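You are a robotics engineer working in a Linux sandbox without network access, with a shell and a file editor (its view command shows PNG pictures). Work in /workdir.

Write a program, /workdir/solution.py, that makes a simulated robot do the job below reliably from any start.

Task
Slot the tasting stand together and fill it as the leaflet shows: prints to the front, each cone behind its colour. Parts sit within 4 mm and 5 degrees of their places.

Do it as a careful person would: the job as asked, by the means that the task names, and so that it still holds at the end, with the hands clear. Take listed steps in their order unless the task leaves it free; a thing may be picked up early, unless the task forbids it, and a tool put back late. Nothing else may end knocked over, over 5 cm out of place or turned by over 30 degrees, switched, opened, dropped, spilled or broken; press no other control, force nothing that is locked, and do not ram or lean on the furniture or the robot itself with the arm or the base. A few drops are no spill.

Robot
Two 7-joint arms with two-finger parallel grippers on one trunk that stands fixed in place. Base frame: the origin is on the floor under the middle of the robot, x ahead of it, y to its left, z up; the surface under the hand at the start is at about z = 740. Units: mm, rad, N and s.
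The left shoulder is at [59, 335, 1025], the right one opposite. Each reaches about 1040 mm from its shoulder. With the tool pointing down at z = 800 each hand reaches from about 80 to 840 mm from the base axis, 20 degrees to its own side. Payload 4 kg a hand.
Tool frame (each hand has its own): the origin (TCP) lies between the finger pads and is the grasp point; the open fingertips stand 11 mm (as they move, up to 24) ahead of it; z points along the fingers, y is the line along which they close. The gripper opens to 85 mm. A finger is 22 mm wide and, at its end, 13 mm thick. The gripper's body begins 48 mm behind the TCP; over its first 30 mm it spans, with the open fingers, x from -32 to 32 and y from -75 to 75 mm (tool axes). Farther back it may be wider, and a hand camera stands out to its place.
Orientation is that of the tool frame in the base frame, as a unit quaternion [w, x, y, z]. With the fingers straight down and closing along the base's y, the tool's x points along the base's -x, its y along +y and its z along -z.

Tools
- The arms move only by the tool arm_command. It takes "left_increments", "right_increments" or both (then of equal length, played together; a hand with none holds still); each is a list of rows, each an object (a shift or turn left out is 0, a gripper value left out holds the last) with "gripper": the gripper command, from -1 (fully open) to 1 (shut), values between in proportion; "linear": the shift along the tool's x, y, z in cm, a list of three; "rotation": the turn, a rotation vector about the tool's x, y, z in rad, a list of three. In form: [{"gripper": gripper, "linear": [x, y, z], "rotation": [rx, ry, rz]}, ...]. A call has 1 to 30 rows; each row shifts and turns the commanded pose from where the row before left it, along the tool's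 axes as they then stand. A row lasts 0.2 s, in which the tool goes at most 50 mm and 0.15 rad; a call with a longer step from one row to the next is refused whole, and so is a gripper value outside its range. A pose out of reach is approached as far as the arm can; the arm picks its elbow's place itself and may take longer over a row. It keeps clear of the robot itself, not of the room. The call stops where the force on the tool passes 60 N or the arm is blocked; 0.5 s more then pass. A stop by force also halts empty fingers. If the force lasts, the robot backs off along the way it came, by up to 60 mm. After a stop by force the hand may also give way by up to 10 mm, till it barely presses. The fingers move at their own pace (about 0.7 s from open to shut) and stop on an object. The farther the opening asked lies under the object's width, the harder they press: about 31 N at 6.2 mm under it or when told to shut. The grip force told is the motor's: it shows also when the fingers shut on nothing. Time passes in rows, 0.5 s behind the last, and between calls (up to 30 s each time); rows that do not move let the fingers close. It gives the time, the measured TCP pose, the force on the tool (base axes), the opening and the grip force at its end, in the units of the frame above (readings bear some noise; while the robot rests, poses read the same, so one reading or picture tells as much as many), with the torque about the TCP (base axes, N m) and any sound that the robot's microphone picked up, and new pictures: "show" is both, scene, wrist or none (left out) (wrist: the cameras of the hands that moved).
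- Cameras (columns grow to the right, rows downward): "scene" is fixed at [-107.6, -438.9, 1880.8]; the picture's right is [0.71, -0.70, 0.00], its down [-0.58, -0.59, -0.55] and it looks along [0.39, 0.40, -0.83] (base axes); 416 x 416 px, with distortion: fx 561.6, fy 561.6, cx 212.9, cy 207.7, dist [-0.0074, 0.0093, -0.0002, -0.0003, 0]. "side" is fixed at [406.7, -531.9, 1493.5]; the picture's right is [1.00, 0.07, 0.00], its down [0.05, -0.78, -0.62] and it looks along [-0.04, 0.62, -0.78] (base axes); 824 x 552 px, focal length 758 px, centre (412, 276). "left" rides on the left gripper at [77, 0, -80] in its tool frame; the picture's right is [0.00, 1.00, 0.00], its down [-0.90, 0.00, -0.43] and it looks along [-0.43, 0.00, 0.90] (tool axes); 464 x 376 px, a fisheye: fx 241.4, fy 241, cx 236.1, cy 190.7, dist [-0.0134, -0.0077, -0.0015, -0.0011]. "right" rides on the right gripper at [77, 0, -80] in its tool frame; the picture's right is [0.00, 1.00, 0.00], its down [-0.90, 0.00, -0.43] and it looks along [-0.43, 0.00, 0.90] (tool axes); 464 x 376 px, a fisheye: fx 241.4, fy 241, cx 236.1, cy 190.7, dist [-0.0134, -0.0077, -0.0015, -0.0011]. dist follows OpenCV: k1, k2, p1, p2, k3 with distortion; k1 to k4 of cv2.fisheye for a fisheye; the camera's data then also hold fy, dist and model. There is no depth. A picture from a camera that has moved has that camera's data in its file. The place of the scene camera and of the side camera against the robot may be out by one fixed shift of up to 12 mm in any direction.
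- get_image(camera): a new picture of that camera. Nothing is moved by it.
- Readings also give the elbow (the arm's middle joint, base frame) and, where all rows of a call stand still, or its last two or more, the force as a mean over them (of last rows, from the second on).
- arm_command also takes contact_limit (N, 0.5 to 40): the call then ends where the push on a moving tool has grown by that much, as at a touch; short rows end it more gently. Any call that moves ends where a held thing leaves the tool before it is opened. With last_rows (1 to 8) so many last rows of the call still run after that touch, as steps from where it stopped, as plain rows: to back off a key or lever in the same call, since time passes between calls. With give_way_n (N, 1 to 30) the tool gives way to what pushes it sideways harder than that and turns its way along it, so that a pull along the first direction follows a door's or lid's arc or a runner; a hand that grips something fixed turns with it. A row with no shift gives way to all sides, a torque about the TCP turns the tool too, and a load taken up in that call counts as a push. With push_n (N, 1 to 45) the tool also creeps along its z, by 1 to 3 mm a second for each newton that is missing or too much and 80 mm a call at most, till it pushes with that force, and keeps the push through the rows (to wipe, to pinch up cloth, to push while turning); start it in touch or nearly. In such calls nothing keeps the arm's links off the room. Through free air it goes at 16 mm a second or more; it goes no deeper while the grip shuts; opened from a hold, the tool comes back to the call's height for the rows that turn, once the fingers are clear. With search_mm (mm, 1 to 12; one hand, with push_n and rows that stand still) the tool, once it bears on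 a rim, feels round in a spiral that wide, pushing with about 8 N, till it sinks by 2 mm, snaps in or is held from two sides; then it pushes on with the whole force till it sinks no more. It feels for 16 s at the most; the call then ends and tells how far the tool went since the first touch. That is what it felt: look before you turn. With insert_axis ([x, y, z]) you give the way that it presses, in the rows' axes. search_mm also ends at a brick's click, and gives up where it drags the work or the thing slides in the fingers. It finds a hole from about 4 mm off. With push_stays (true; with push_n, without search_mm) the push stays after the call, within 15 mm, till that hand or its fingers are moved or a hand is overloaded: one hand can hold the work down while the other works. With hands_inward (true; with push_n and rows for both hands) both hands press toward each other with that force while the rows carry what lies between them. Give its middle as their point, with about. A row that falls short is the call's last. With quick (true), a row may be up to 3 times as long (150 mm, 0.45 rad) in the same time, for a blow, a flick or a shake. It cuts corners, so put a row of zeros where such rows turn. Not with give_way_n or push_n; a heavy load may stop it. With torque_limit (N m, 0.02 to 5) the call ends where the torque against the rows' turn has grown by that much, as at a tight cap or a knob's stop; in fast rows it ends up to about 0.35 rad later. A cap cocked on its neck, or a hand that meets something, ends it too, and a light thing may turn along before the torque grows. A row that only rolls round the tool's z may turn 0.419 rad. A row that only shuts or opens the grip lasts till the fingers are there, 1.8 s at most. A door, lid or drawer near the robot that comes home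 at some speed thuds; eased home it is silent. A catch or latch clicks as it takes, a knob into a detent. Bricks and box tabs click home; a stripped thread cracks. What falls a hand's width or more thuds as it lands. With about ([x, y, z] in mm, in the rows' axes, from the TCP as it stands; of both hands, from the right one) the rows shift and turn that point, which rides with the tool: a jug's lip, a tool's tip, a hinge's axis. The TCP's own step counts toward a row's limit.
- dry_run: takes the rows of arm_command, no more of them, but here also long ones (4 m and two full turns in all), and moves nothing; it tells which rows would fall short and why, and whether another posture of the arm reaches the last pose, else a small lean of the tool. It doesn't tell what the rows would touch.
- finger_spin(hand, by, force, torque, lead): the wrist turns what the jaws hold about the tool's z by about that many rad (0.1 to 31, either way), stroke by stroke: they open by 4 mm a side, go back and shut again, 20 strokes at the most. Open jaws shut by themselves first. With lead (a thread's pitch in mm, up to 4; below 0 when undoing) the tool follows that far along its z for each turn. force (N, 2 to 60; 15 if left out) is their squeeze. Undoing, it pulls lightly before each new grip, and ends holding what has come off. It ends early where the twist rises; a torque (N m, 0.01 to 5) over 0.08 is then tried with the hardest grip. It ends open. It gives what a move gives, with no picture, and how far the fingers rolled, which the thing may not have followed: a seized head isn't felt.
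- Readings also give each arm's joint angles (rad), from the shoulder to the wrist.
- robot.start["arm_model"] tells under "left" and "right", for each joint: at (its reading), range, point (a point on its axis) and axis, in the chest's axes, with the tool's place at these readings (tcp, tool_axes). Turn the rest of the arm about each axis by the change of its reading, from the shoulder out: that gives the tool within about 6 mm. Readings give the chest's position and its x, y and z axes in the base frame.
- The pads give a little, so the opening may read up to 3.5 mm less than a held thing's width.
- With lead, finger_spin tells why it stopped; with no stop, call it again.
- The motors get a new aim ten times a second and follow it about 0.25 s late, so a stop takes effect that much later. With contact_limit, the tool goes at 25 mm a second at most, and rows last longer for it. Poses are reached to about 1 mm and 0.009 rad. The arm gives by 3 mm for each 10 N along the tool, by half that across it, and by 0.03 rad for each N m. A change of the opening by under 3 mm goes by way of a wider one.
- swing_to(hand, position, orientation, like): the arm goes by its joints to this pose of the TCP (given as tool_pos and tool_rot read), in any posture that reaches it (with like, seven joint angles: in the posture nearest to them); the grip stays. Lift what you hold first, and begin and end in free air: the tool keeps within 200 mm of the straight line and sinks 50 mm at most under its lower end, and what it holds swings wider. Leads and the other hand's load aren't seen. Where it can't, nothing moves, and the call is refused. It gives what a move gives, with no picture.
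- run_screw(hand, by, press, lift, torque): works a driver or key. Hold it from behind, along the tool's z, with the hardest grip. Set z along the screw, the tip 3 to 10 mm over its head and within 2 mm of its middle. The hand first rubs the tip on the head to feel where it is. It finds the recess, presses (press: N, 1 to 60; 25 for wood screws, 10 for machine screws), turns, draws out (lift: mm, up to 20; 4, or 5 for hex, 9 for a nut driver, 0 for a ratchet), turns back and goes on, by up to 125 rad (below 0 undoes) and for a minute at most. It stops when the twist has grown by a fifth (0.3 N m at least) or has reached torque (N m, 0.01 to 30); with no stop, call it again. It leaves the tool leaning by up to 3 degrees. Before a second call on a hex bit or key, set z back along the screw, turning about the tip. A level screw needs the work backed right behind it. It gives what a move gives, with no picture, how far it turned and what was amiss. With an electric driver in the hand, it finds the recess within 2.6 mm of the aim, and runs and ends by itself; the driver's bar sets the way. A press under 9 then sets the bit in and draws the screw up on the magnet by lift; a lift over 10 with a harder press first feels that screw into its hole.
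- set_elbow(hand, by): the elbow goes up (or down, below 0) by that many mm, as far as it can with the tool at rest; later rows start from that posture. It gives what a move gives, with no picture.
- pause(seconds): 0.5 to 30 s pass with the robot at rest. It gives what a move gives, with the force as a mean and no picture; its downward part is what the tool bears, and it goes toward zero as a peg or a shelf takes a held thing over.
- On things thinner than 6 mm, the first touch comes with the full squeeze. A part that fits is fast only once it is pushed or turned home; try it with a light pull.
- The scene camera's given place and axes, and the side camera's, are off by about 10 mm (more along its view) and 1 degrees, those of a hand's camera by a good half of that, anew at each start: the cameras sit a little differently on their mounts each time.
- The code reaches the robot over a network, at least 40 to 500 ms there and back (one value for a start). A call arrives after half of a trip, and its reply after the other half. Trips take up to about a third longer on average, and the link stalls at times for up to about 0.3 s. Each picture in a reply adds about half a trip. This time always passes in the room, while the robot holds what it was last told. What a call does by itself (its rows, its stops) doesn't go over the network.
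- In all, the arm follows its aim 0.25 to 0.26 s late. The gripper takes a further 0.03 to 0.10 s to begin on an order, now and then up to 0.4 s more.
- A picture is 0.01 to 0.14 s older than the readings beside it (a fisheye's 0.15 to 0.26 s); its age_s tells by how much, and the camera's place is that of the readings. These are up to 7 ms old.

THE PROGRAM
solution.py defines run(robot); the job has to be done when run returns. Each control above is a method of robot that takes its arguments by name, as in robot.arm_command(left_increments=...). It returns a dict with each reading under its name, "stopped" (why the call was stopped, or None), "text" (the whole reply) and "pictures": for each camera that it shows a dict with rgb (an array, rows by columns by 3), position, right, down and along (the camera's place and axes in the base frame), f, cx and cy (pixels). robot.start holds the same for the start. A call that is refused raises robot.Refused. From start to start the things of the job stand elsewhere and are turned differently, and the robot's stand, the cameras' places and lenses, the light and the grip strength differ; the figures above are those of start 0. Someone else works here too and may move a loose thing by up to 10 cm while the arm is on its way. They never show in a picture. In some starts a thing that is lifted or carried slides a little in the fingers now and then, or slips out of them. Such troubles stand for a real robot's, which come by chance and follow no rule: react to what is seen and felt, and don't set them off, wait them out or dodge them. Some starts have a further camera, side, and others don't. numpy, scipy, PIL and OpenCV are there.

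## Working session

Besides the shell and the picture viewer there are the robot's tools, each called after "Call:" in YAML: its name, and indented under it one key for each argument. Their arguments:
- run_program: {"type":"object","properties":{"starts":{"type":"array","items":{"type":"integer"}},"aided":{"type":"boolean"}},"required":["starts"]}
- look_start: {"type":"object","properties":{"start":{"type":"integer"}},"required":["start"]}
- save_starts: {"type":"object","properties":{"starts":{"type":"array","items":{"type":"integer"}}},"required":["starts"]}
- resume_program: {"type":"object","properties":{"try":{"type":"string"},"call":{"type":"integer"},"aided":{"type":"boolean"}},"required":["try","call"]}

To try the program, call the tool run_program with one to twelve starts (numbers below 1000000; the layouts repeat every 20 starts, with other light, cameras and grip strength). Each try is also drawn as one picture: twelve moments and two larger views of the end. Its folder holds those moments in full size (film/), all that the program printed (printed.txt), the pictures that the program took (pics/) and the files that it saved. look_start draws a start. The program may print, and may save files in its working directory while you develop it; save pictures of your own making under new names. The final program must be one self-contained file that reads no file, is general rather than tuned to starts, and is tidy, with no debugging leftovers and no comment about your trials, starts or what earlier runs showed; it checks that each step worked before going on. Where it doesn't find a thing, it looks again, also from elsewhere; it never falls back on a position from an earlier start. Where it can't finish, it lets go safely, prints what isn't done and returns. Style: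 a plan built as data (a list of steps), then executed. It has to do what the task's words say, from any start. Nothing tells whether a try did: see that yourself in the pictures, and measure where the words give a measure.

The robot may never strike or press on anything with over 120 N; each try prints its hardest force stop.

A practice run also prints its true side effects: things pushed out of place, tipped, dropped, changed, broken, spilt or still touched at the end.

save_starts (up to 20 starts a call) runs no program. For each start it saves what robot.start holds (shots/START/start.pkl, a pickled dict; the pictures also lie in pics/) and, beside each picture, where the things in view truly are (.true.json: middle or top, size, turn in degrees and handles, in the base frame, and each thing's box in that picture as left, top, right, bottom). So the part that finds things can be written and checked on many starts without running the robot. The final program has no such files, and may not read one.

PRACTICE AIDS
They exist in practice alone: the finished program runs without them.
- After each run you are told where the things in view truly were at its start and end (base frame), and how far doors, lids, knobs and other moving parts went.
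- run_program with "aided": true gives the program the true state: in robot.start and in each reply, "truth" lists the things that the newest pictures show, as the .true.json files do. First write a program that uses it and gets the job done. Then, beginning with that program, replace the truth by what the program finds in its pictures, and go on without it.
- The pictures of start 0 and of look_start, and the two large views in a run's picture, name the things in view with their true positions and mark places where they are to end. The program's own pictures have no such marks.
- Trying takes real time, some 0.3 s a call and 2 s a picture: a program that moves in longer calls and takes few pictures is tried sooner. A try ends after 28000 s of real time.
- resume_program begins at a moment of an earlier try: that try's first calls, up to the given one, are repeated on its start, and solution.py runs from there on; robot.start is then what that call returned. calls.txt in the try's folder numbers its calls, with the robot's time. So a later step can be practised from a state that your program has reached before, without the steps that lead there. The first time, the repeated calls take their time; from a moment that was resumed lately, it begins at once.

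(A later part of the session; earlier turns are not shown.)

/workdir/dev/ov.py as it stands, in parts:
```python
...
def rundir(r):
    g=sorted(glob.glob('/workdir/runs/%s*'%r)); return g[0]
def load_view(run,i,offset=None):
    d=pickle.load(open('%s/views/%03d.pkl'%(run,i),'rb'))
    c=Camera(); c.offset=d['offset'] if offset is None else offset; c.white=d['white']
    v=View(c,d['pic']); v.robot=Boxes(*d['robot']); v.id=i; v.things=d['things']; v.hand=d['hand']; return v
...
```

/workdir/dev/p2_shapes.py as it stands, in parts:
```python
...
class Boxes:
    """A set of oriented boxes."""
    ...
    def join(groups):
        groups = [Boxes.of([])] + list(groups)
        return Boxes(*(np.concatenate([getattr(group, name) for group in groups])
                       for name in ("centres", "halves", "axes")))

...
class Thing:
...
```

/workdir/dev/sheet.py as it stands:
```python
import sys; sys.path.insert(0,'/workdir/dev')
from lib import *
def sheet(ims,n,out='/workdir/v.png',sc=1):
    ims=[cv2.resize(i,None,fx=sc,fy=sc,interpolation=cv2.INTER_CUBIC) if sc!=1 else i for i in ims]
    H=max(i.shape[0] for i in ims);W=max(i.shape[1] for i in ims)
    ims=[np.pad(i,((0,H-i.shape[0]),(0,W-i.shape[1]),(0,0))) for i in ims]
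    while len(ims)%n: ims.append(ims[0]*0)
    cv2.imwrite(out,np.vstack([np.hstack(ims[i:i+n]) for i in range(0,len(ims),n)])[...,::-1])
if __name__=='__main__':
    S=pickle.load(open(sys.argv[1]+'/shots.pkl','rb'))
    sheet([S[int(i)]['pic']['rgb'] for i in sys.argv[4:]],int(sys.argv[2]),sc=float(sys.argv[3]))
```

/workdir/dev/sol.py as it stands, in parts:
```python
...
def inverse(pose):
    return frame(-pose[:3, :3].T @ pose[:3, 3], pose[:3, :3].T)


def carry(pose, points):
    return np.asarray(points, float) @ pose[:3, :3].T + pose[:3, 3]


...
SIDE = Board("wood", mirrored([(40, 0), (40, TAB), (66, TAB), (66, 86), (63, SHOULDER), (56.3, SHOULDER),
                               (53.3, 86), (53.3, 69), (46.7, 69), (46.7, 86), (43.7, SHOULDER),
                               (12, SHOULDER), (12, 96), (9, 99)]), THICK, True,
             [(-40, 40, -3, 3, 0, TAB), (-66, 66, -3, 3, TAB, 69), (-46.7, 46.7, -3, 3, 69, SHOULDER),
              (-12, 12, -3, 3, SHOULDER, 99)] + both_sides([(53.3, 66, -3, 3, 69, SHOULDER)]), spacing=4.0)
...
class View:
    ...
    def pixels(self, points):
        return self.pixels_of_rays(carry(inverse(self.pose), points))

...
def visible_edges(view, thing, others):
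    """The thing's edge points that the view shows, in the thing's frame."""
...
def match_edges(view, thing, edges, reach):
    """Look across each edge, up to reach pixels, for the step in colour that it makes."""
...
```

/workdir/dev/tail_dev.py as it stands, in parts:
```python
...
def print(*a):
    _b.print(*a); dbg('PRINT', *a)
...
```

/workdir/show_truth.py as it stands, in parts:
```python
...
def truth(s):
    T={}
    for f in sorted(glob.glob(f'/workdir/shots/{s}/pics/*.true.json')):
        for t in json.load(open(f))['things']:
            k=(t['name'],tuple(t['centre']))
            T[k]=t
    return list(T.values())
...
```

```bash
cd /workdir/dev; cat fake.py fk.sh world.py ov.py lg.sh why.py plan_test.py; ls ../runs ../runs/011*; cat ../show_truth.py 2>/dev/null | head -30
```

```text
"""kinematic stand-in: checks plan + routes without vision or physics"""
import builtins,traceback,os
from world import *
import sol
VERB=os.environ.get('V')
sol.dbg=lambda *a: VERB and print(*a)
class Fake:
    class Refused(Exception): pass
    def __init__(s,st):
        s.start=st; s.arms={n:Arm(n,st) for n in ('left','right')}; s.t=0; s.calls=0; s.cell=None; s.worst=0
    def reply(s):
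        r={'stopped':None,'text':'','time_s':s.t,'pictures':{}}
        for n,a in s.arms.items():
            x,y,z,w=Rotation.from_matrix(a.tool[:3,:3]).as_quat()
            r.update({n+'_tool_pos':a.tool[:3,3].copy(),n+'_tool_rot':[w,x,y,z],n+'_joint angles':a.joints.copy(),n+'_grip_width':a.opening,n+'_force':[0,0,0],n+'_torque':[0,0,0]})
        return r
    def arm_command(s,left_increments=None,right_increments=None,**k):
        s.calls+=1
        for n,rows in (('left',left_increments),('right',right_increments)):
            a=s.arms[n]
            assert rows is None or 0<len(rows)<=30
            for row in rows or []:
                l=np.array(row.get('linear',[0,0,0]))*10; r=np.array(row.get('rotation',[0,0,0]))
                assert np.linalg.norm(l)<=50 and np.linalg.norm(r)<=0.15,row
                a.tool=a.tool@from_twist(np.r_[l,r]); j=a.follow(a.joints,a.tool,8)
                if j is None or not a.within_limits(j,0): print('   LIMIT',n,np.round(a.joints,2),a.stretch(a.tool))
                if j is not None: a.joints=j
                s.worst=max(s.worst,abs(a.joints[2]))
                if 'gripper' in row:
                    o=85*(1-row['gripper'])/2
                    if o<1:
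                        near=min(s.cell.things.values(),key=lambda t:np.linalg.norm(carry(t.pose,(0,0,getattr(t.shape,'_h',999)))-a.tool[:3,3]))
                        o=near.shape._w
                    a.opening=o
                s.t+=.2
        s.t+=.8
        return s.reply()
    def swing_to(s,hand,position,orientation,like):
        s.arms[hand].joints=np.array(like); s.t+=3; return s.reply()
    def pause(s,seconds): return s.reply()
def setup(s,things=None):
    rb=Fake(start(s)); T=things or true_things(s)
    for t in T.values():
        for sh,h,w in ((SIDE,100,6),(SIGN,130,6),(SHELF,10,52)):
            sh._h,sh._w=h,w
        if t.name=='label rail': t.shape._h,t.shape._w=50,6
        if isinstance(t.shape,Cone): t.shape._h,t.shape._w=105,45
        if isinstance(t.shape,Pot): t.shape._h,t.shape._w=45,28
    def survey(cell):
        rb.cell=cell; cell.things=T; cell.calibrated=True
        for a in cell.arms: cell.park(a)
        return CONE_COLOURS
    sol.survey=survey
    sol.Cell.look=lambda self,arm: None
    sol.fit=lambda *a,**k:[(1.0,100)]
    return rb
if __name__=='__main__':
    pw=sol.post_watcher
    for s in map(int,sys.argv[1:]):
        rb=setup(s); t=time.process_time(); W=[]
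        def pw2(cell,arm,*a):
            r=pw(cell,arm,*a)
            W.append(arm.name[0]+('%.1f'%abs(unit(arm.load.pose[:3,3]-carry(r[0].tool,MOUNT[:3,3]))@arm.load.pose[:3,1]) if r else '-')); return r
        sol.post_watcher=pw2
        try: sol.run(rb); res='ok'
        except Exception as e: res=repr(e)+' '+' < '.join(f.name for f in traceback.extract_tb(e.__traceback__)[2:])
        print(s,res,' '.join(W),'sim %.0fs calls %d cpu %.0fs q3 %.1f'%(rb.t,rb.calls,time.process_time()-t,rb.worst),flush=True)
export OMP_NUM_THREADS=1 OPENBLAS_NUM_THREADS=1; cd /workdir/dev
(timeout 550 python3 fake.py 0 1 2 3 4 5 6 7 8 9 > /tmp/f1 2>&1 &  timeout 550 python3 fake.py 10 11 12 13 14 15 16 17 18 19 > /tmp/f2 2>&1; wait); cat /tmp/f1 /tmp/f2 | cut -c1-200 | head -70
import sys,pickle,json,glob,types
sys.path.insert(0,'/workdir/dev'); sys.path.insert(0,'/workdir')
from sol import *
from show_truth import truth
def true_things(s):
    T={}
    for t in truth(s): T.setdefault(t['name'],[]).append(t)
    def P(t,z): return shift(t['centre'][0],t['centre'][1],z)@turn(z=t['yaw'])
    out={}
    def add(n,sh,p): out[n]=Thing(n,sh,p)
    pl=P(T['stand plinth'][0],740); add('plinth',PLINTH,pl)
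    sg=P(T['sign board'][0],746); add('sign board',SIGN,sg)
    add('rack',RACK,sg@shift(0,-63,-6)); add('rear side board',SIDE,sg@shift(y=-42)); add('front side board',SIDE,sg@shift(y=-84)); add('label rail',make_rail(CONE_COLOURS),sg@shift(y=-126))
    sh=P(T['cone shelf'][0],754); add('cone shelf',SHELF,sh); add('shelf rest',SHELF_REST,sh@shift(z=-14))
    for c in CONE_COLOURS:
        t=T[c+' sample cone'][0]; add(c+' cone',Cone(c),shift(*t['centre'][:2],755.5))
    add('carrier',CARRIER,P(T['cone carrier'][0],740)@turn(z=90))
    add('toothpick pot',Pot(),shift(*T['toothpick pot'][0]['centre'][:2],740))
    L=[t for t in T.get('leaflet',[]) if abs(t['centre'][1]-pl[1,3])<150]
    if L: add('leaflet',LEAFLET,P(L[0],740)@shift(y=-96.5))
    else: add('leaflet',LEAFLET,shift({16:871,19:796}.get(s,pl[0,3]+240)-96.5,pl[1,3],740)@turn(z=-90))
    return out
def start(s): return pickle.load(open(f'/workdir/shots/{s}/start.pkl','rb'))
"""overlay: python3 ov.py RUN FIT [views...]  -> v.png (crop round the thing, zoomed)"""
import sys,pickle,glob
sys.path.insert(0,'/workdir/dev')
from sol import *
from sheet import sheet
def shape_of(name):
    if 'side' in name: return SIDE
    if 'rail' in name: return make_rail(CONE_COLOURS)
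    if 'sign' in name: return SIGN
    if name=='cone shelf': return SHELF
    if name=='plinth': return PLINTH
    if 'pot' in name: return Pot()
    if name.endswith('cone'): return Cone(name.split()[0])
def rundir(r):
    g=sorted(glob.glob('/workdir/runs/%s*'%r)); return g[0]
def load_view(run,i,offset=None):
    d=pickle.load(open('%s/views/%03d.pkl'%(run,i),'rb'))
    c=Camera(); c.offset=d['offset'] if offset is None else offset; c.white=d['white']
    v=View(c,d['pic']); v.robot=Boxes(*d['robot']); v.id=i; v.things=d['things']; v.hand=d['hand']; return v
def draw(v,items,others,Z=3,crop=True,size=640,pad=25):
    im=cv2.resize(np.clip(v.rgb,0,255).astype(np.uint8),None,fx=Z,fy=Z,interpolation=cv2.INTER_CUBIC)
    allp=[]
    for thing,col in items:
        e=visible_edges(v,thing,others)
        if not len(e[0]): continue
        p=v.pixels(carry(thing.pose,e[0])); allp.append(p)
        for x,y in p: cv2.circle(im,(int((x+.5)*Z*4-2),int((y+.5)*Z*4-2)),5,col,-1,cv2.LINE_AA,2)
    if crop and allp:
        p=np.vstack(allp); a=np.maximum(p.min(0)-pad,0)*Z; b=(p.max(0)+pad)*Z
        im=im[int(a[1]):int(b[1]),int(a[0]):int(b[0])]
    s=size/max(im.shape[:2]); im=cv2.resize(im,None,fx=s,fy=s,interpolation=cv2.INTER_AREA if s<1 else cv2.INTER_CUBIC)
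    out=np.zeros((size,size,3),np.uint8); out[:im.shape[0],:im.shape[1]]=im
    cv2.putText(out,str(v.id),(5,20),0,0.7,(255,0,255),2)
    return out
def save(ims,n=None):
    n=n or min(len(ims),3 if len(ims)!=4 else 2)
    while len(ims)%n: ims.append(np.zeros_like(ims[0]))
    S=np.vstack([np.hstack(ims[i:i+n]) for i in range(0,len(ims),n)])
    cv2.imwrite('/workdir/v.png',S[...,::-1])
if __name__=='__main__':
    run=rundir(sys.argv[1]); F=pickle.load(open(run+'/fits.pkl','rb')); ims=[]
    for spec in sys.argv[2:]:
        if spec[0]=='v':   # a whole view with all things
            v=load_view(run,int(spec[1:])); ims.append(draw(v,[],None,crop=False)); continue
        k,*vs=spec.split(':')
        name,ids,p0,p1,oth,play,offs=F[int(k)]
        for i,off in zip(ids,offs):
            if vs and str(i) not in vs[0].split(','): continue
            v=load_view(run,i,off)
            ims.append(draw(v,[(Thing(name,shape_of(name),p1),(0,255,255))],Boxes(*oth)))
    save(ims)
# lg.sh RUN FROM_PATTERN N
f=$(ls -d /workdir/runs/$1* | head -1)/log.txt
grep -v "^END" $f | sed -e 's/ q \[[^]]*\]//' -e 's/ T \[[^]]*\]//' -e 's/arm_c //' -e "s/{'contact_limit': \([0-9]*\)}/c\1/" -e 's/ q  *$//' -e 's/, / /g' -e 's/  */ /g' | awk -v p="$2" -v n="${3:-60}" '!on && $0 ~ p {on=1} on && n-->0' | grep -v -E "^look|^#[0-9]+ [0-9]+s [lr] 2 \[.*(picture|pics)" | cut -c1-${4:-230}
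from fake import *
from collections import Counter
np.set_printoptions(suppress=True,precision=2,linewidth=200)
C=Counter()
def trace(self, arm, joints, poses, hand, obstacles, rival, margin):
    for i,pose in enumerate(poses):
        if arm.stretch(pose) >= LONGEST_REACH + 4: C['far']+=1; return None
        joints = arm.follow(joints, pose, 5)
        if joints is None: C['ik']+=1; return None
        if not arm.within_limits(joints, 0.03): C['lim%d'%np.argmax(np.maximum(joints-arm.limits[:,1],arm.limits[:,0]-joints))]+=1; return None
        moved, links = hand.at(pose), arm.links(joints)
        if moved.clearance(obstacles, 10) < margin: C['hand']+=1; return None
        if links[1:].clearance(obstacles, 10) < 10: C['link']+=1; return None
        if Boxes.join([moved, links]).clearance(rival, 15) < 15: C['rival']+=1; return None
    return joints
sol.Cell.trace=trace
r0=sol.Cell.route
def route(self,arm,joints,start,goal,*a):
    C.clear(); r=r0(self,arm,joints,start,goal,*a)
    if r is None: print(' fail',arm.name,start[:3,3].round(),'->',goal[:3,3].round(),'yaw %.0f'%swing_angle(start,goal),joints,'want',arm.posture(goal),dict(C))
    return r
sol.Cell.route=route
for s in map(int,sys.argv[1:]):
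    rb=setup(s); print('==',s)
    try: sol.run(rb)
    except Exception as e: print(repr(e))
print(rb.arms['left'].limits.T)
from world import *
for s in range(20):
    cell=Cell(types.SimpleNamespace(start=start(s))); cell.things=true_things(s); t=time.process_time(); out=[]
    for step in make_plan((SLOT_X,-SLOT_X),CONE_COLOURS):
        c=choose(cell,step)
        lean=None if c is None else round(math.degrees(math.asin(c.grip[2,0]*-1)))
        out.append('%s:%s'%(step.part[:3],'NONE' if c is None else '%s%+d/%.1f'%(c.arm.name[0],lean,c.cost)))
        cell.things[step.part].pose=cell.things['plinth'].pose@step.seat
    print(s,' '.join(out),'%.0fs'%(time.process_time()-t))
../runs:
002_start11
003_start0
004_start0
005_start0
006_start0
007_start0
008_start0
009_start11
009_start16
009_start18
009_start19
009_start7
009_start9
010_start0
010_start7
011_start0
011_start7
012_start7

../runs/011_start0:
calls.txt
film
film.png
fits.pkl
log.txt
pics
printed.txt
solution.py
views

../runs/011_start7:
calls.txt
film
film.png
fits.pkl
log.txt
pics
printed.txt
solution.py
views
import json,glob,pickle,sys
import numpy as np
def truth(s):
    T={}
    for f in sorted(glob.glob(f'/workdir/shots/{s}/pics/*.true.json')):
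        for t in json.load(open(f))['things']:
            k=(t['name'],tuple(t['centre']))
            T[k]=t
    return list(T.values())
if __name__=='__main__':
  for s in range(20):
    st=pickle.load(open(f'/workdir/shots/{s}/start.pkl','rb'))
    print('==',s,list(st['pictures']),np.round(st['left_tool_pos']),np.round(st['right_tool_pos']))
    print('; '.join(f"{t['name'].replace(' sample cone','').replace('stand ','')} {[int(v) for v in t['centre']]} {int(t['yaw'])}" for t in sorted(truth(s),key=lambda t:t['name']) if t['name'] in ('stand plinth','board rest','cone shelf','cone carrier','toothpick pot','leaflet')))
```

View /workdir/start0/pics/000_side.png

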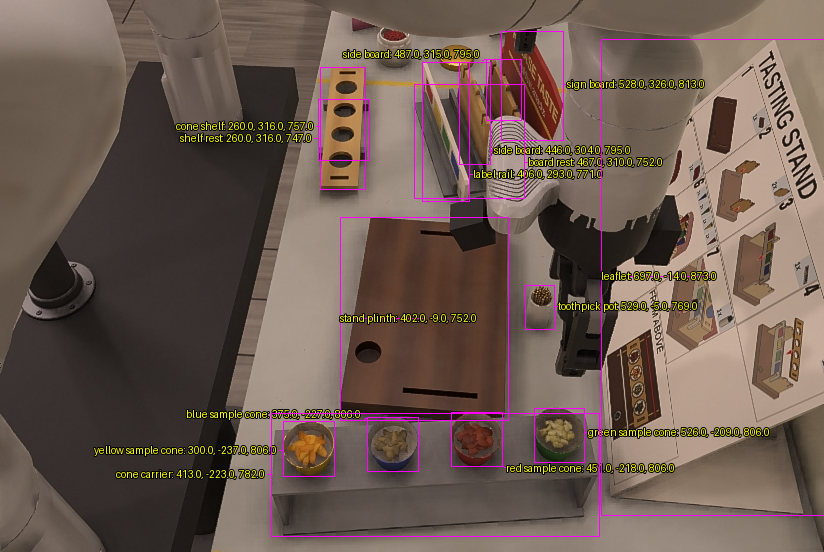

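```bash
cd /workdir/dev; bash lg.sh 011_start0 "STEP front" 175 190; cat ../runs/011_start0/printed.txt | head -20
```

```text
STEP front side board
#29 115s l 2 [288.9 643.3 1086.6] F [0.4 0.2 -0.5] w 13.7 0.0
#30 120s l 17 [445.9 307.0 892.8] F [-0.1 0.1 -0.8] w 13.7 0.1 
#31 121s l 2 [445.9 307.1 892.9] F [0.5 -0.6 0.3] w 13.7 0.1
 fit#9 front side board [10] [447.1 303.3 746.3|-74.8 t0.2] d [ 2.4 0.5 -0.1 0. -0. 0.2] 0.86/138
#32 123s l 3 c8 [447.6 302.8 892.9] F [-0.1 0.7 0.3] w 13.7 0.1
#33 124s l 3 c8 [446.8 303.7 891.7] F [0.3 0.3 0.8] w 13.7 0.0
#34 126s l 3 c8 [446.8 303.7 890.4] F [1.0 -0.7 0.1] w 13.7 0.1
#35 127s l 3 c8 [448.2 302.7 892.4] F [-0.5 0.7 -0.1] w 13.7 0.1
#36 129s l 4 c8 [447.2 305.1 871.5] F [1.1 0.4 0.8] w 13.7 0.2
#37 131s l 3 c8 [447.1 303.8 871.8] F [0.3 -0.3 0.2] w 13.7 0.0
#38 132s l 3 c8 [447.2 303.9 872.8] F [0.6 -0.8 0.1] w 13.7 0.1
#39 134s l 3 c8 [446.3 302.7 871.6] F [0.4 -0.3 -0.5] w 13.7 0.0
#40 135s l 3 c8 [443.2 302.7 871.5] F [0.1 0.1 -0.7] w 13.7 0.0
#41 137s l 3 c8 [444.7 302.4 871.9] F [-0.1 0.2 0.7] w 13.7 0.0
#42 138s l 3 c8 [444.2 303.2 872.0] F [-0.3 -1.0 -0.4] w 13.7 0.1
#43 140s l 3 c8 [444.2 303.1 872.0] F [0.2 -0.2 0.1] w 13.7 0.0
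#44 143s l 10 c5 [444.2 303.9 849.1] F [0.4 -0.4 0.1] w 13.7 0.1 
#45 145s l 7 [446.4 302.6 849.5] F [0.8 -0.6 -0.8] w 5.8 30.3
#46 148s l 10 c12 [447.2 304.9 880.7] F [0.3 0.4 -0.9] w 5.8 29.8 
#47 156s r 24 [288.5 -640.5 1090.9] F [-0.5 -1.7 0.1] w 85.3 0.0 
#48 162s l 21 [416.9 -125.1 881.1] F [-0.1 -0.2 -0.2] w 5.8 29.7 
#49 166s r 16 [421.3 -264.4 1006.8] F [0.2 0.2 -0.1] w 85.3 0.2 
#50 167s l 2 [417.0 -125.2 880.8] F [0.7 0.7 -0.6] w 5.8 30.0
#51 169s r 2 [421.3 -264.5 1006.9] F [0.2 0.1 -1.2] w 85.3 0.0
 fit#10 plinth [11 12] [401.9 -9.1 739.8|-91.5 t0.1] d [ 0.5 -0.6 0.1 0. 0. 0. ] 0.99/155 0.88/84
 fit#11 front side board [11 12] [418.9 -124.8 780.0|178.8 t0.5] d [-1. -0.1 2. -0.2 0.2 0.3] 0.85/89 0.80/119
 off [-1.56 0.16 12.42 -0.34 0.15 0.32]
#52 171s l 4 c8 [416.7 -124.3 869.9] F [0.5 0.1 -0.7] w 5.8 30.1
#53 173s l 3 c8 [415.2 -124.9 867.9] F [0.6 0.8 -1.2] w 5.8 29.6
#54 174s l 3 c8 [415.7 -124.2 869.0] F [-0.2 0.3 -0.4] w 5.8 30.2
#55 176s l 3 c8 [415.8 -124.1 867.8] F [0.2 0.9 0.1] w 5.8 29.3
#56 177s l 2 [415.7 -124.1 867.6] F [0.5 0.6 -0.4] w 5.8 30.0
#57 178s r 2 [421.3 -264.6 1006.9] F [0.1 0.6 0.4] w 85.3 0.1
 fit#12 plinth [13 14] [401.6 -9.2 739.9|-91.6 t0.1] d [ 0.1 -0.3 0.1 0. 0. -0.1] 0.99/150 0.89/81
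 fit#13 front side board [13 14] [417.7 -124.8 766.8|178.4 t0.3] d [-0.1 -0.2 0.1 -0. 0.1 0.1] 0.88/89 0.83/114
 off [-0.82 0.11 -0.89 0.32 0.12 0.01]
#58 180s l 3 c8 [414.7 -125.1 868.0] F [-0.4 0.2 -1.2] w 5.8 29.8
#59 182s l 3 c8 [415.4 -124.4 868.9] F [1.4 0.6 -0.5] w 5.8 29.4
#60 183s l 3 c8 [414.9 -124.4 867.7] F [-0.3 -0.5 -0.7] w 5.8 29.9
#61 185s l 3 c8 [414.9 -124.5 869.0] F [-0.8 -0.3 -0.2] w 5.8 30.1
#62 189s l 17 c4 [415.1 -124.7 852.5] F [0.8 0.6 -0.3] w 5.8 30.3 stopped in row 15 (left hand): touch
 short 3.0 early 0.0
#63 206s l 3 {'push_n': 10 'search_mm': 4} [415.5 -125.4 851.1] F [1.6 -0.5 6.9] w 5.8 30.5 q the left tool went since the first touch: [0.5 -0.2 -1.2]
 short 1.6
#64 208s l 7 c10 [415.3 -126.4 851.0] F [1.6 1.1 13.4] w 5.8 29.7
 short 1.5
#65 210s l 3 [415.3 -125.7 851.2] F [0.3 0.3 9.9] w 5.8 29.8
#66 212s l 4 [415.0 -125.8 851.0] F [0.2 -0.2 0.2] w 14.1 0.0
#67 215s l 11 c10 [414.0 -123.7 887.7] F [0.2 0.6 0.0] w 14.1 0.2 
#68 216s l 2 [414.0 -123.6 887.6] F [-0.1 -1.2 -0.1] w 14.1 0.0
#69 218s r 2 [421.3 -264.6 1006.9] F [-0.3 -1.4 0.2] w 85.3 0.1
 fit#14 plinth [15 16] [402.7 -10.7 739.8|-91.8 t0.1] d [ 1.5 1.1 -0.1 0. 0. -0.2] 0.97/145 0.89/80
 fit#15 front side board [15 16] [417.1 -126.3 751.4|178.0 t0.2] d [ 0.3 0.1 2.8 0. 0.1 -0.1] 0.86/116 0.92/103
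 SEATED front side board True [ 0.33 0.06 2.76 0.02 0.1 -0.13]
STEP rear side board
#70 223s l 17 [485.3 315.3 893.0] F [0.7 -0.6 -0.2] w 14.1 0.0 
#71 224s l 2 [485.3 315.5 893.0] F [0.1 0.5 -0.1] w 14.1 0.0
 fit#16 rear side board [17] [488.3 314.9 746.5|-74.7 t0.6] d [1.9 1.3 0. 0.5 0. 0.3] 0.86/138
#72 226s l 3 c8 [479.4 314.2 892.1] F [0.4 -0.5 -0.3] w 14.1 0.1
#73 228s l 3 c8 [479.8 311.8 891.8] F [0.1 -0.1 -0.1] w 14.1 0.2
#74 229s l 3 c8 [478.9 312.8 891.9] F [-0.1 0.6 -0.1] w 14.1 0.0
#75 231s l 3 c8 [479.5 313.4 891.9] F [0.4 0.2 1.5] w 14.1 0.0
#76 233s l 4 c8 [479.7 312.6 873.0] F [-1.0 -0.4 0.4] w 14.1 0.0
#77 234s l 3 c8 [479.7 312.5 873.2] F [0.1 -0.4 -0.2] w 14.1 0.1
#78 236s l 3 c8 [479.5 312.1 871.5] F [-0.3 0.3 0.4] w 14.1 0.0
#79 237s l 3 c8 [484.7 315.0 872.1] F [-0.2 0.4 1.1] w 14.1 0.0
#80 239s l 3 c8 [486.5 313.4 871.9] F [-0.4 0.0 0.3] w 14.1 0.0
#81 240s l 3 c8 [484.0 314.3 872.1] F [0.0 0.0 0.6] w 14.1 0.1
#82 242s l 3 c8 [485.4 313.9 872.3] F [0.1 0.5 -0.4] w 14.1 0.0
#83 245s l 10 c5 [485.2 312.7 848.0] F [0.0 -0.6 0.4] w 14.1 0.0 
#84 248s l 8 [487.6 314.5 849.3] F [-1.8 -0.5 0.2] w 6.3 29.8
#85 250s l 10 c12 [486.6 314.8 881.6] F [0.2 -0.2 -1.5] w 6.3 29.4 
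#86 255s l 19 [423.5 103.7 881.8] F [0.1 0.1 -0.7] w 6.3 30.0 
#87 259s r 11 [422.6 -26.9 932.6] F [0.5 0.2 0.1] w 85.3 0.0 
#88 260s l 2 [423.6 103.7 881.9] F [-0.6 0.6 -0.9] w 6.3 29.7
#89 262s r 2 [422.8 -27.0 932.7] F [0.4 1.3 0.8] w 85.3 0.0
 fit#17 plinth [18 19] [402.5 -10.5 739.8|-91.9 t0.1] d [-0.2 -0.1 -0. 0. 0. -0.1] 0.94/130 0.91/104
 fit#18 rear side board [18 19] [424.4 103.7 780.8|178.6 t0.2] d [-0.9 -0. 1.2 -0.2 0.2 0.3] 0.93/88 0.79/130
 off [ 0.5 0.12 12.69 -0.09 0.05 0.49]
#90 264s l 4 c8 [424.2 103.2 867.7] F [0.7 0.5 0.0] w 6.3 29.4
#91 265s l 3 c8 [424.2 104.2 870.1] F [-0.8 -0.2 0.2] w 6.3 30.4
#92 266s l 2 [424.2 104.2 870.1] F [1.0 1.2 0.1] w 6.3 29.7
#93 268s r 2 [422.7 -27.0 932.8] F [0.4 -0.2 -0.8] w 85.3 0.1
 fit#19 plinth [20 21] [402.6 -10.1 739.9|-92.0 t0.2] d [-0.4 -0. 0. 0. 0. -0.1] 0.90/127 0.96/105
 fit#20 rear side board [20 21] [425.1 104.5 769.2|178.0 t0.3] d [ 0.2 -0. 0.7 -0. -0. -0.1] 0.89/88 0.84/129
 off [-0.07 -0.33 1.05 -0.09 0.04 -0.02]
#94 272s l 17 c4 [424.8 104.6 852.1] F [-0.5 -0.9 1.1] w 6.3 29.6 stopped in row 14 (left hand): touch
 short 2.0 early 0.0
#95 274s l 7 c10 [424.9 104.1 852.1] F [0.0 -0.1 0.7] w 6.3 30.3 q stopped in row 6 (left hand): touch
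 short 2.0
#96 276s l 3 [424.9 104.1 852.1] F [-0.5 -0.3 0.0] w 6.3 29.6
#97 278s l 4 [425.0 104.2 852.1] F [-0.8 0.1 0.5] w 14.1 0.1
#98 281s l 11 c10 [424.5 104.0 894.8] F [0.5 -0.3 -1.1] w 14.1 0.0 
#99 282s l 2 [424.4 104.0 894.7] F [1.1 -0.2 0.8] w 14.1 0.1
#100 283s r 2 [422.7 -27.0 932.8] F [0.2 0.4 -0.4] w 85.3 0.1
 fit#21 plinth [22 23] [403.1 -10.3 739.8|-92.0 t0.2] d [ 0.2 0.5 -0.1 0. 0. 0. ] 0.97/131 0.94/80
 fit#22 rear side board [22 23] [426.1 104.0 751.2|177.7 t0.3] d [-0.6 -0.1 2.1 -0.1 0.1 -0.3] 0.91/115 0.83/118
 SEATED rear side board True [-0.59 -0.07 2.08 -0.09 0.12 -0.32]
STEP label rail
#101 285s l 2 [424.5 104.0 894.7] F [-0.5 0.1 0.2] w 24.0 0.0
#102 289s l 12 [403.4 296.2 842.1] F [0.5 0.1 -0.5] w 24.0 0.0 
#103 290s l 2 [403.5 296.1 842.3] F [0.4 0.0 -0.4] w 24.0 0.0
 fit#23 label rail [24] [405.9 294.5 746.4|-74.7 t0.6] d [ 0.2 0.4 0.2 0.5 -0. 0.2] 0.94/88
#104 292s l 3 c8 [405.7 295.3 843.1] F [-0.2 0.2 -0.3] w 24.0 0.1
#105 293s l 3 c8 [405.7 294.9 843.2] F [-0.2 0.4 0.3] w 24.0 0.3
#106 295s l 3 c8 [405.0 294.2 842.1] F [0.3 0.1 0.5] w 24.0 0.1
#107 296s l 3 c8 [406.2 294.0 843.7] F [-0.1 -0.6 -0.7] w 24.0 0.1
#108 298s l 4 c8 [405.6 294.6 822.1] F [0.1 -1.0 1.0] w 24.0 0.1
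#109 300s l 3 c8 [405.8 294.9 822.8] F [0.0 -0.5 1.1] w 24.0 0.2
#110 301s l 3 c8 [405.8 294.5 822.3] F [0.1 0.1 0.5] w 24.0 0.1
#111 303s l 3 c8 [405.8 294.5 822.3] F [-0.5 0.4 0.2] w 24.0 0.0
#112 304s l 3 c8 [405.5 295.2 823.2] F [-1.7 -0.5 0.1] w 24.0 0.0
#113 306s l 3 c8 [405.1 294.7 823.1] F [0.3 -0.4 -0.7] w 24.0 0.1
#114 307s l 3 c8 [404.9 294.7 822.2] F [0.3 -0.6 0.1] w 24.0 0.1
#115 309s l 3 c8 [405.7 295.1 823.2] F [0.5 -0.1 0.7] w 24.0 0.2
#116 312s l 11 c5 [405.2 294.6 795.6] F [-0.1 0.3 -0.5] w 24.0 0.0 
#117 314s l 6 [405.6 294.3 796.9] F [-0.1 0.0 0.4] w 6.0 29.3
#118 317s l 10 c12 [405.6 295.0 828.0] F [0.3 0.0 -0.3] w 6.0 29.7 
#119 326s r 24 [291.0 -644.3 1087.3] F [-0.9 0.2 -0.2] w 85.3 0.0 
#120 331s l 18 [369.7 -7.5 904.8] F [-0.1 0.1 -0.3] w 6.0 29.4 
#121 337s r 23 [483.7 -70.6 1011.1] F [0.0 -0.8 0.3] w 85.3 0.1 
#122 338s l 2 [369.7 -7.4 904.8] F [-0.6 -0.1 -0.7] w 6.0 29.6
#123 339s r 2 [483.6 -70.7 1011.2] F [0.1 -0.3 1.1] w 85.3 0.1
 fit#24 plinth [25 26] [402.8 -10.0 739.7|-92.0 t0.2] d [-0.4 -0.3 -0.1 0. -0. 0. ] 0.97/111 0.96/135
 fit#25 label rail [25 26] [369.2 -7.7 854.2|-92.0 t0.6] d [ 0.9 -0.4 -0.2 -0.4 0.5 0. ] 0.96/45 0.98/109
 fit#26 rear side board [25 26] [425.8 104.4 750.9|177.6 t0.3] d [ 0. -0.1 -0.2 0.5 -0.1 -0.1] 0.90/42 0.87/114
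 fit#27 front side board [25 26] [417.0 -125.6 751.0|177.8 t0.2] d [-0.1 -0. -0.3 0.3 -0. -0.1] 0.81/99 0.88/98
 leans [-0.75 -0.46]
 off [-0.65 -2.05 12.57 -0.31 0.44 -0.02]
#124 342s l 4 c8 [371.6 -8.2 892.9] F [0.5 -0.7 0.2] w 6.0 29.8
#125 343s l 3 c8 [371.0 -8.6 892.0] F [0.4 0.3 -0.6] w 6.0 29.6
#126 345s l 3 c8 [371.9 -8.0 891.8] F [0.1 -0.4 -0.2] w 6.0 29.7
#127 346s l 3 c8 [372.0 -8.1 891.8] F [0.2 -0.3 0.2] w 6.0 29.7
#128 347s l 2 [371.9 -8.1 891.7] F [0.4 -0.5 -0.9] w 6.0 29.9
#129 349s r 2 [483.6 -70.9 1011.3] F [-0.3 -0.4 0.3] w 85.3 0.1
 fit#28 plinth [27 28] [402.8 -9.9 739.6|-91.9 t0.2] d [-0.1 0.1 -0.1 0. -0. 0.1] 0.99/101 0.97/135
 fit#29 label rail [27 28] [371.8 -8.7 841.2|-91.9 t0.2] d [-0.2 -0.1 0.3 -0.1 -0.1 0.1] 0.95/44 0.92/109
 fit#30 rear side board [27 28] [425.8 104.5 750.8|177.6 t0.2] d [-0. -0. -0. -0.1 -0. -0.1] 0.73/33 0.83/104
 fit#31 front side board [27 28] [417.4 -125.5 750.7|177.8 t0.1] d [-0.2 0. -0.2 -0. -0.1 -0.1] 0.81/101 0.85/98
 leans [-0.65 -0.35]
 off [ 0.19 0.47 -0.38 -0.12 0.07 0.04]
#130 351s l 3 c8 [371.2 -8.7 892.6] F [-0.5 1.0 -0.7] w 6.0 30.0
#131 352s l 3 c8 [372.7 -7.4 892.1] F [0.0 0.0 0.2] w 6.0 29.5
#132 354s l 3 c8 [371.3 -7.3 892.5] F [1.2 0.5 -0.1] w 6.0 29.6
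#133 355s l 3 c8 [370.3 -8.2 891.9] F [-0.4 -1.1 -0.3] w 6.0 29.8
#134 362s l 30 c4 [370.5 -7.5 850.0] F [0.0 -0.2 0.3] w 6.0 30.2 stopped in row 30 (left hand): touch
 short 1.9 early 0.0
#135 364s l 7 c10 [370.5 -7.8 849.9] F [0.7 0.5 0.1] w 6.0 29.4 q stopped in row 7 (left hand): touch
 short 1.8
#136 366s l 3 [370.5 -7.9 849.9] F [0.7 -1.4 0.1] w 6.0 29.5
#137 368s l 4 [370.4 -7.9 849.9] F [0.0 -0.3 -0.5] w 23.5 0.1
#138 371s l 12 c10 [370.9 -8.0 895.5] F [-0.8 0.4 0.6] w 23.5 0.1 
#139 372s l 2 [370.8 -8.0 895.3] F [0.1 -0.4 -0.5] w 23.5 0.1
#140 374s r 2 [483.6 -70.9 1011.3] F [-1.6 0.0 -0.7] w 85.3 0.2
Traceback (most recent call last):
  File "solution.py", line 1498, in run
    try: _run(_Proxy(robot))
         ~~~~^^^^^^^^^^^^^^^
  File "solution.py", line 1447, in run
    put_down(cell, step, choice)
    ~~~~~~~~^^^^^^^^^^^^^^^^^^^^
  File "solution.py", line 1420, in put_down
    target, lookers = line_up(cell, step, choice.seat, arm)
                      ~~~~~~~^^^^^^^^^^^^^^^^^^^^^^^^^^^^^^
  File "solution.py", line 1382, in line_up
    track_load(cell, arm, views)
    ~~~~~~~~~~^^^^^^^^^^^^^^^^^^
  File "solution.py", line 1294, in track_load
    raise Trouble("can't make out the %s in the hand" % part.name)
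<run_path>.Trouble: can't make out the sign board in the hand
```

View /workdir/runs/011_start0/film.png

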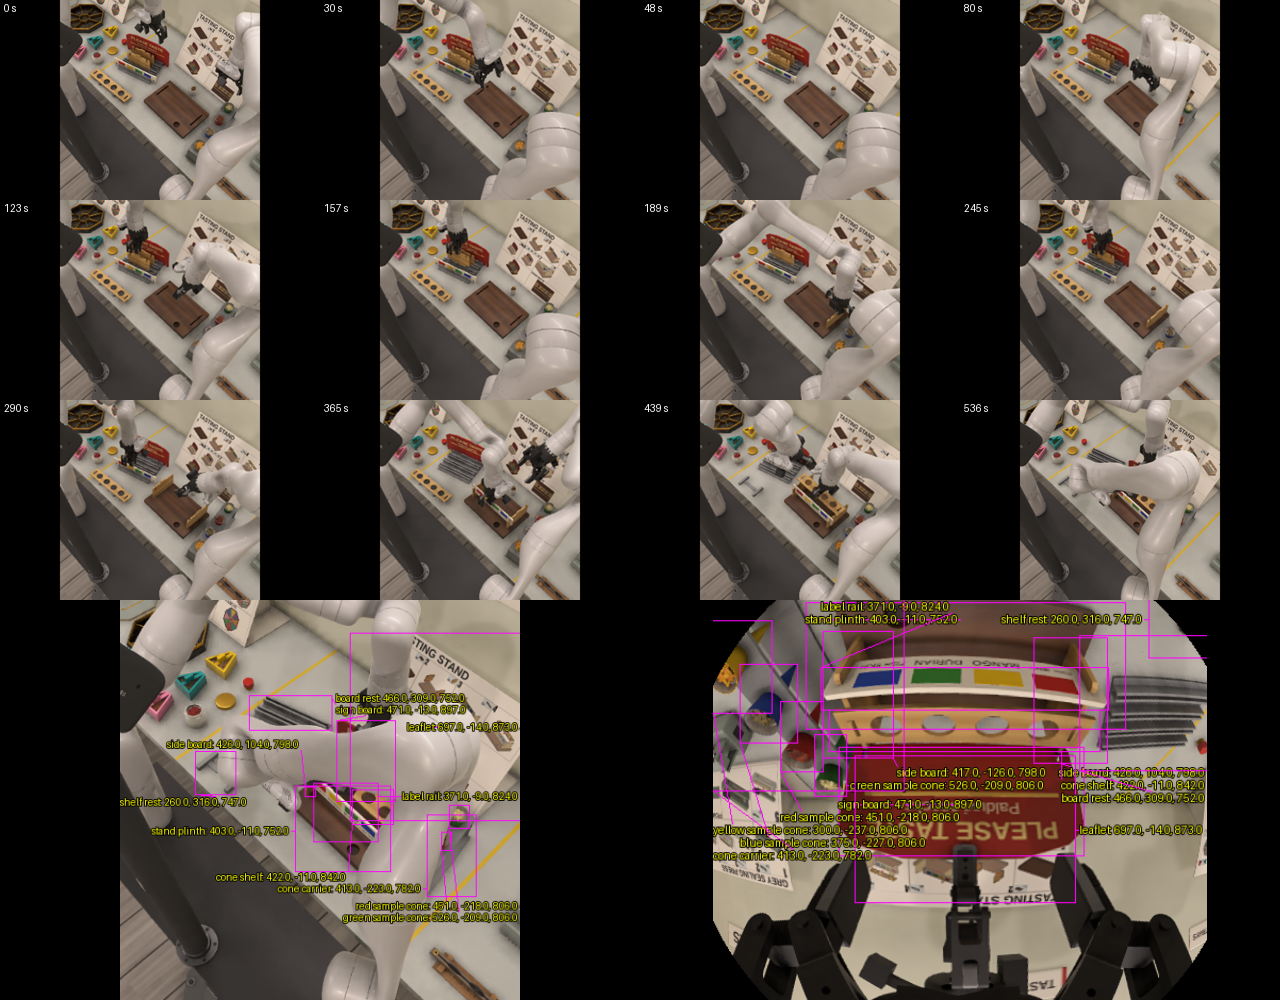

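```bash
cd /workdir/dev; cat rect.py; export OMP_NUM_THREADS=1; python3 rect.py 011_start0:13:14 011_start0:20:21 011_start0:20:20 2>&1 | tail -3
```

```text
"""rect.py RUN FIT:VIEW ... : the view rectified onto the front face of the fitted part, with its outline"""
from ov import *
def rectified(v,pose,name,x0,x1,z0,z1,S=5,level=None):
    eye=carry(inverse(pose),v.eye); y=(3 if eye[1]>0 else -3) if level is None else level
    xs=np.arange(x0,x1,1/S); zs=np.arange(z1,z0,-1/S)
    P=np.stack([np.tile(xs,(len(zs),1)),np.full((len(zs),len(xs)),y),np.tile(zs[:,None],(1,len(xs)))],-1)
    px=v.pixels(carry(pose,P)).astype(np.float32)
    im=np.clip(cv2.remap(v.rgb,px,None,cv2.INTER_CUBIC),0,255).astype(np.uint8)
    R=np.array(shape_of(name).rows)[:,:3]
    for p in R[np.abs(R[:,1]-y)<.1]: cv2.circle(im,(int((p[0]-x0)*S),int((z1-p[2])*S)),1,(0,255,255),-1)
    for z in range(int(z0/10)*10,z1,10): cv2.putText(im,str(z),(0,int((z1-z)*S)+4),0,.4,(255,0,255)); cv2.line(im,(25,int((z1-z)*S)),(35,int((z1-z)*S)),(255,0,255))
    for x in range(int(x0/10)*10,x1,10): cv2.line(im,(int((x-x0)*S),0),(int((x-x0)*S),10 if x else 25),(255,0,255))
    return im
if __name__=='__main__':
    ims=[]
    for spec in sys.argv[1:]:
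        r,k,i=spec.split(':'); run=rundir(r); F=pickle.load(open(run+'/fits.pkl','rb'))
        name,ids,p0,p1,oth,play,offs=F[int(k)]; v=load_view(run,int(i),offs[ids.index(int(i))])
        ims.append(rectified(v,p1,name,*((-78,78,-10,110,4) if 'side' in name else (-142,142,-10,145,4))))
    save(ims,2 if 'side' in name else 1)
```

View /workdir/v.png

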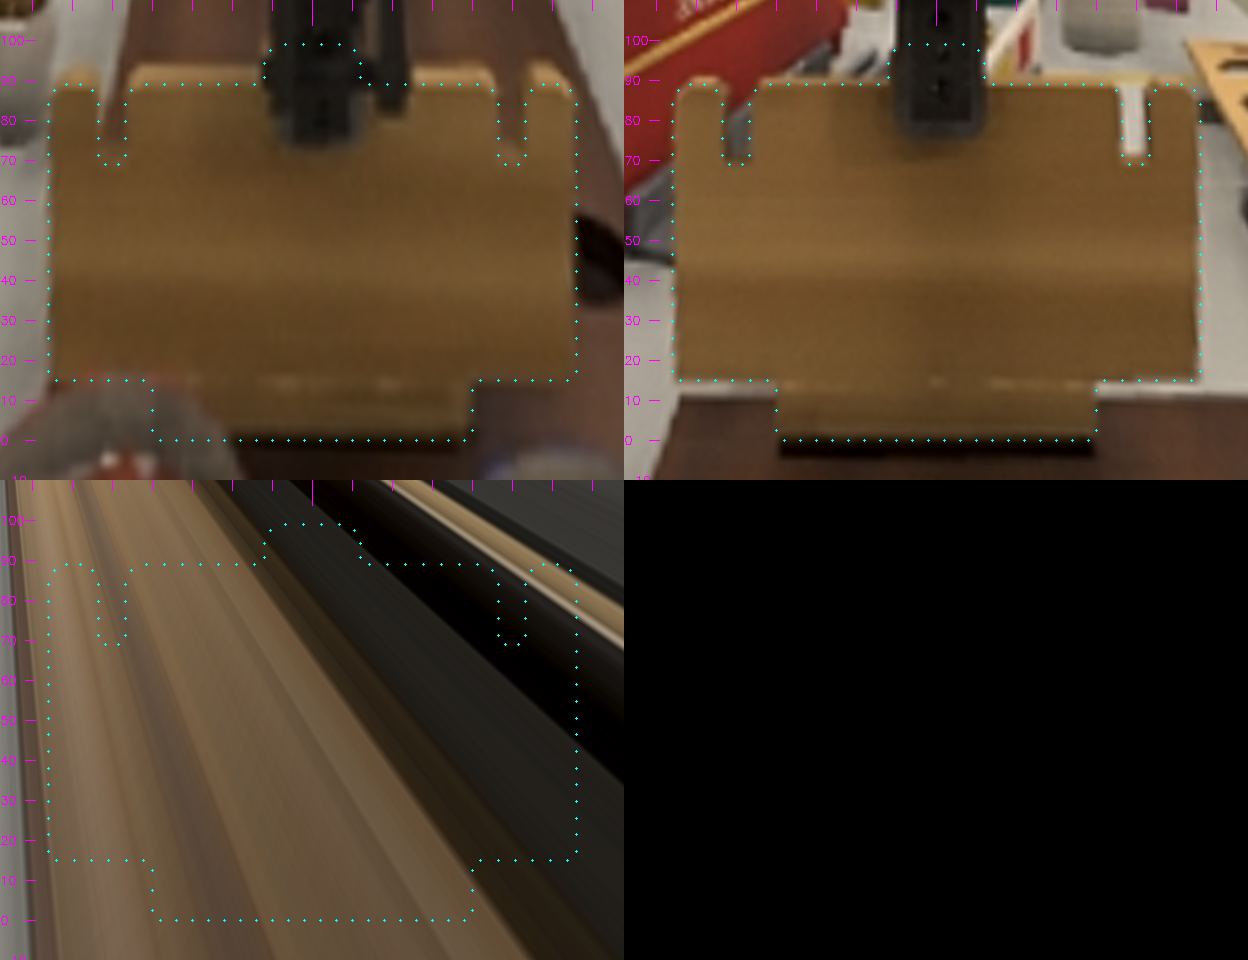

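```bash
cd /workdir/dev; export OMP_NUM_THREADS=1; cat > edge_test.py <<'E'
from ov import *
np.set_printoptions(suppress=True,precision=2,linewidth=200)
run=rundir('011_start0'); F=pickle.load(open(run+'/fits.pkl','rb'))
for k,z in ((11,880.8-103.5),(13,867.6-103.5),(18,881.9-103.3),(20,870.1-103.3),(15,749),(22,749),(9,746),(16,746)):
    name,ids,p0,p1,oth,play,offs=F[k]
    p=p1.copy(); p[2,3]=z
    t=Thing(name,SIDE,p)
    v=load_view(run,ids[-1],offs[-1])
    e=visible_edges(v,t,Boxes(*oth)); found,n,trust=match_edges(v,t,e,5)
    here=v.pixels(carry(p,e[0])); dz=((v.pixels(carry(p,e[0]+(0,0,1)))-here)*n).sum(1)
    err=((found-here)*n).sum(1)
    out=[]
    for lvl in (0,15,69,89,99):
        for side in (-3,3):
            m=(abs(e[0][:,2]-lvl)<.1)&(abs(e[1][:,0])>.9)&(trust>.1)&(abs(e[0][:,1]-side)<.1)
            if m.sum()>1: out.append('%d/%+d: %.1f(%d)'%(lvl,side,lvl+np.median(err[m]/dz[m]),m.sum()))
    print(k,'eye',carry(inverse(p),v.eye).round(),' '.join(out))
E
python3 edge_test.py; python3 - <<'E'
import sys; sys.path.insert(0,'/workdir')
from show_truth import truth
for t in truth(0): print(t['name'],t['centre'],t.get('size'))
E
```

```text
11 eye [ -6. 236. 269.] 0/+3: 5.6(18) 15/+3: 17.9(12) 69/-3: 72.1(4) 89/-3: 91.9(10)
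13 eye [ -8. 239. 279.] 0/+3: 4.3(16) 15/+3: 17.2(8) 69/-3: 71.7(4) 89/-3: 91.8(11)
18 eye [ -2. 235. 165.] 0/+3: 3.1(20) 15/+3: 16.9(12) 69/-3: 71.2(4) 89/-3: 89.6(18)
20 eye [ -4. 236. 177.] 0/+3: 3.1(20) 15/+3: 17.2(12) 69/-3: 71.3(4) 89/-3: 89.0(18)
15 eye [-10. 236. 296.] 15/+3: 16.7(6) 69/-3: 71.9(4) 89/-3: 91.6(18)
22 eye [ -4. 235. 195.] 15/+3: 16.8(12) 69/-3: 71.3(4) 89/-3: 91.4(18) 99/-3: 99.3(4)
9 eye [-85.  -4. 224.] 0/-3: 91.2(20) 15/-3: -53.5(12) 69/+3: 91.8(4) 89/+3: 90.4(18) 99/+3: 95.1(4)
16 eye [-82.  -4. 225.] 15/-3: -40.7(12) 69/+3: 89.1(4) 89/+3: 93.5(18) 99/+3: 96.1(4)
stand plinth [402.0, -9.0, 752.0] [270.0, 177.0, 24.0]
side board [446.0, 304.0, 795.0] [132.0, 6.0, 99.0]
side board [487.0, 315.0, 795.0] [132.0, 6.0, 99.0]
label rail [406.0, 293.0, 771.0] [262.0, 6.0, 50.0]
sign board [528.0, 326.0, 813.0] [262.0, 6.0, 134.0]
cone shelf [260.0, 316.0, 757.0] [262.0, 52.0, 6.0]
red sample cone [451.0, -218.0, 806.0] [46.0, 46.0, 100.0]
yellow sample cone [300.0, -237.0, 806.0] [46.0, 46.0, 100.0]
green sample cone [526.0, -209.0, 806.0] [46.0, 46.0, 100.0]
blue sample cone [375.0, -227.0, 806.0] [46.0, 46.0, 100.0]
toothpick pot [529.0, -5.0, 769.0] [28.0, 28.0, 58.0]
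cone carrier [413.0, -223.0, 782.0] [80.0, 300.0, 85.0]
board rest [467.0, 310.0, 752.0] [200.0, 170.0, 24.0]
leaflet [697.0, -14.0, 873.0] [420.0, 193.0, 265.0]
shelf rest [260.0, 316.0, 747.0] [118.0, 68.0, 14.0]
cover knob [506.0, 500.0, 753.0] [30.0, 30.0, 26.0]
```

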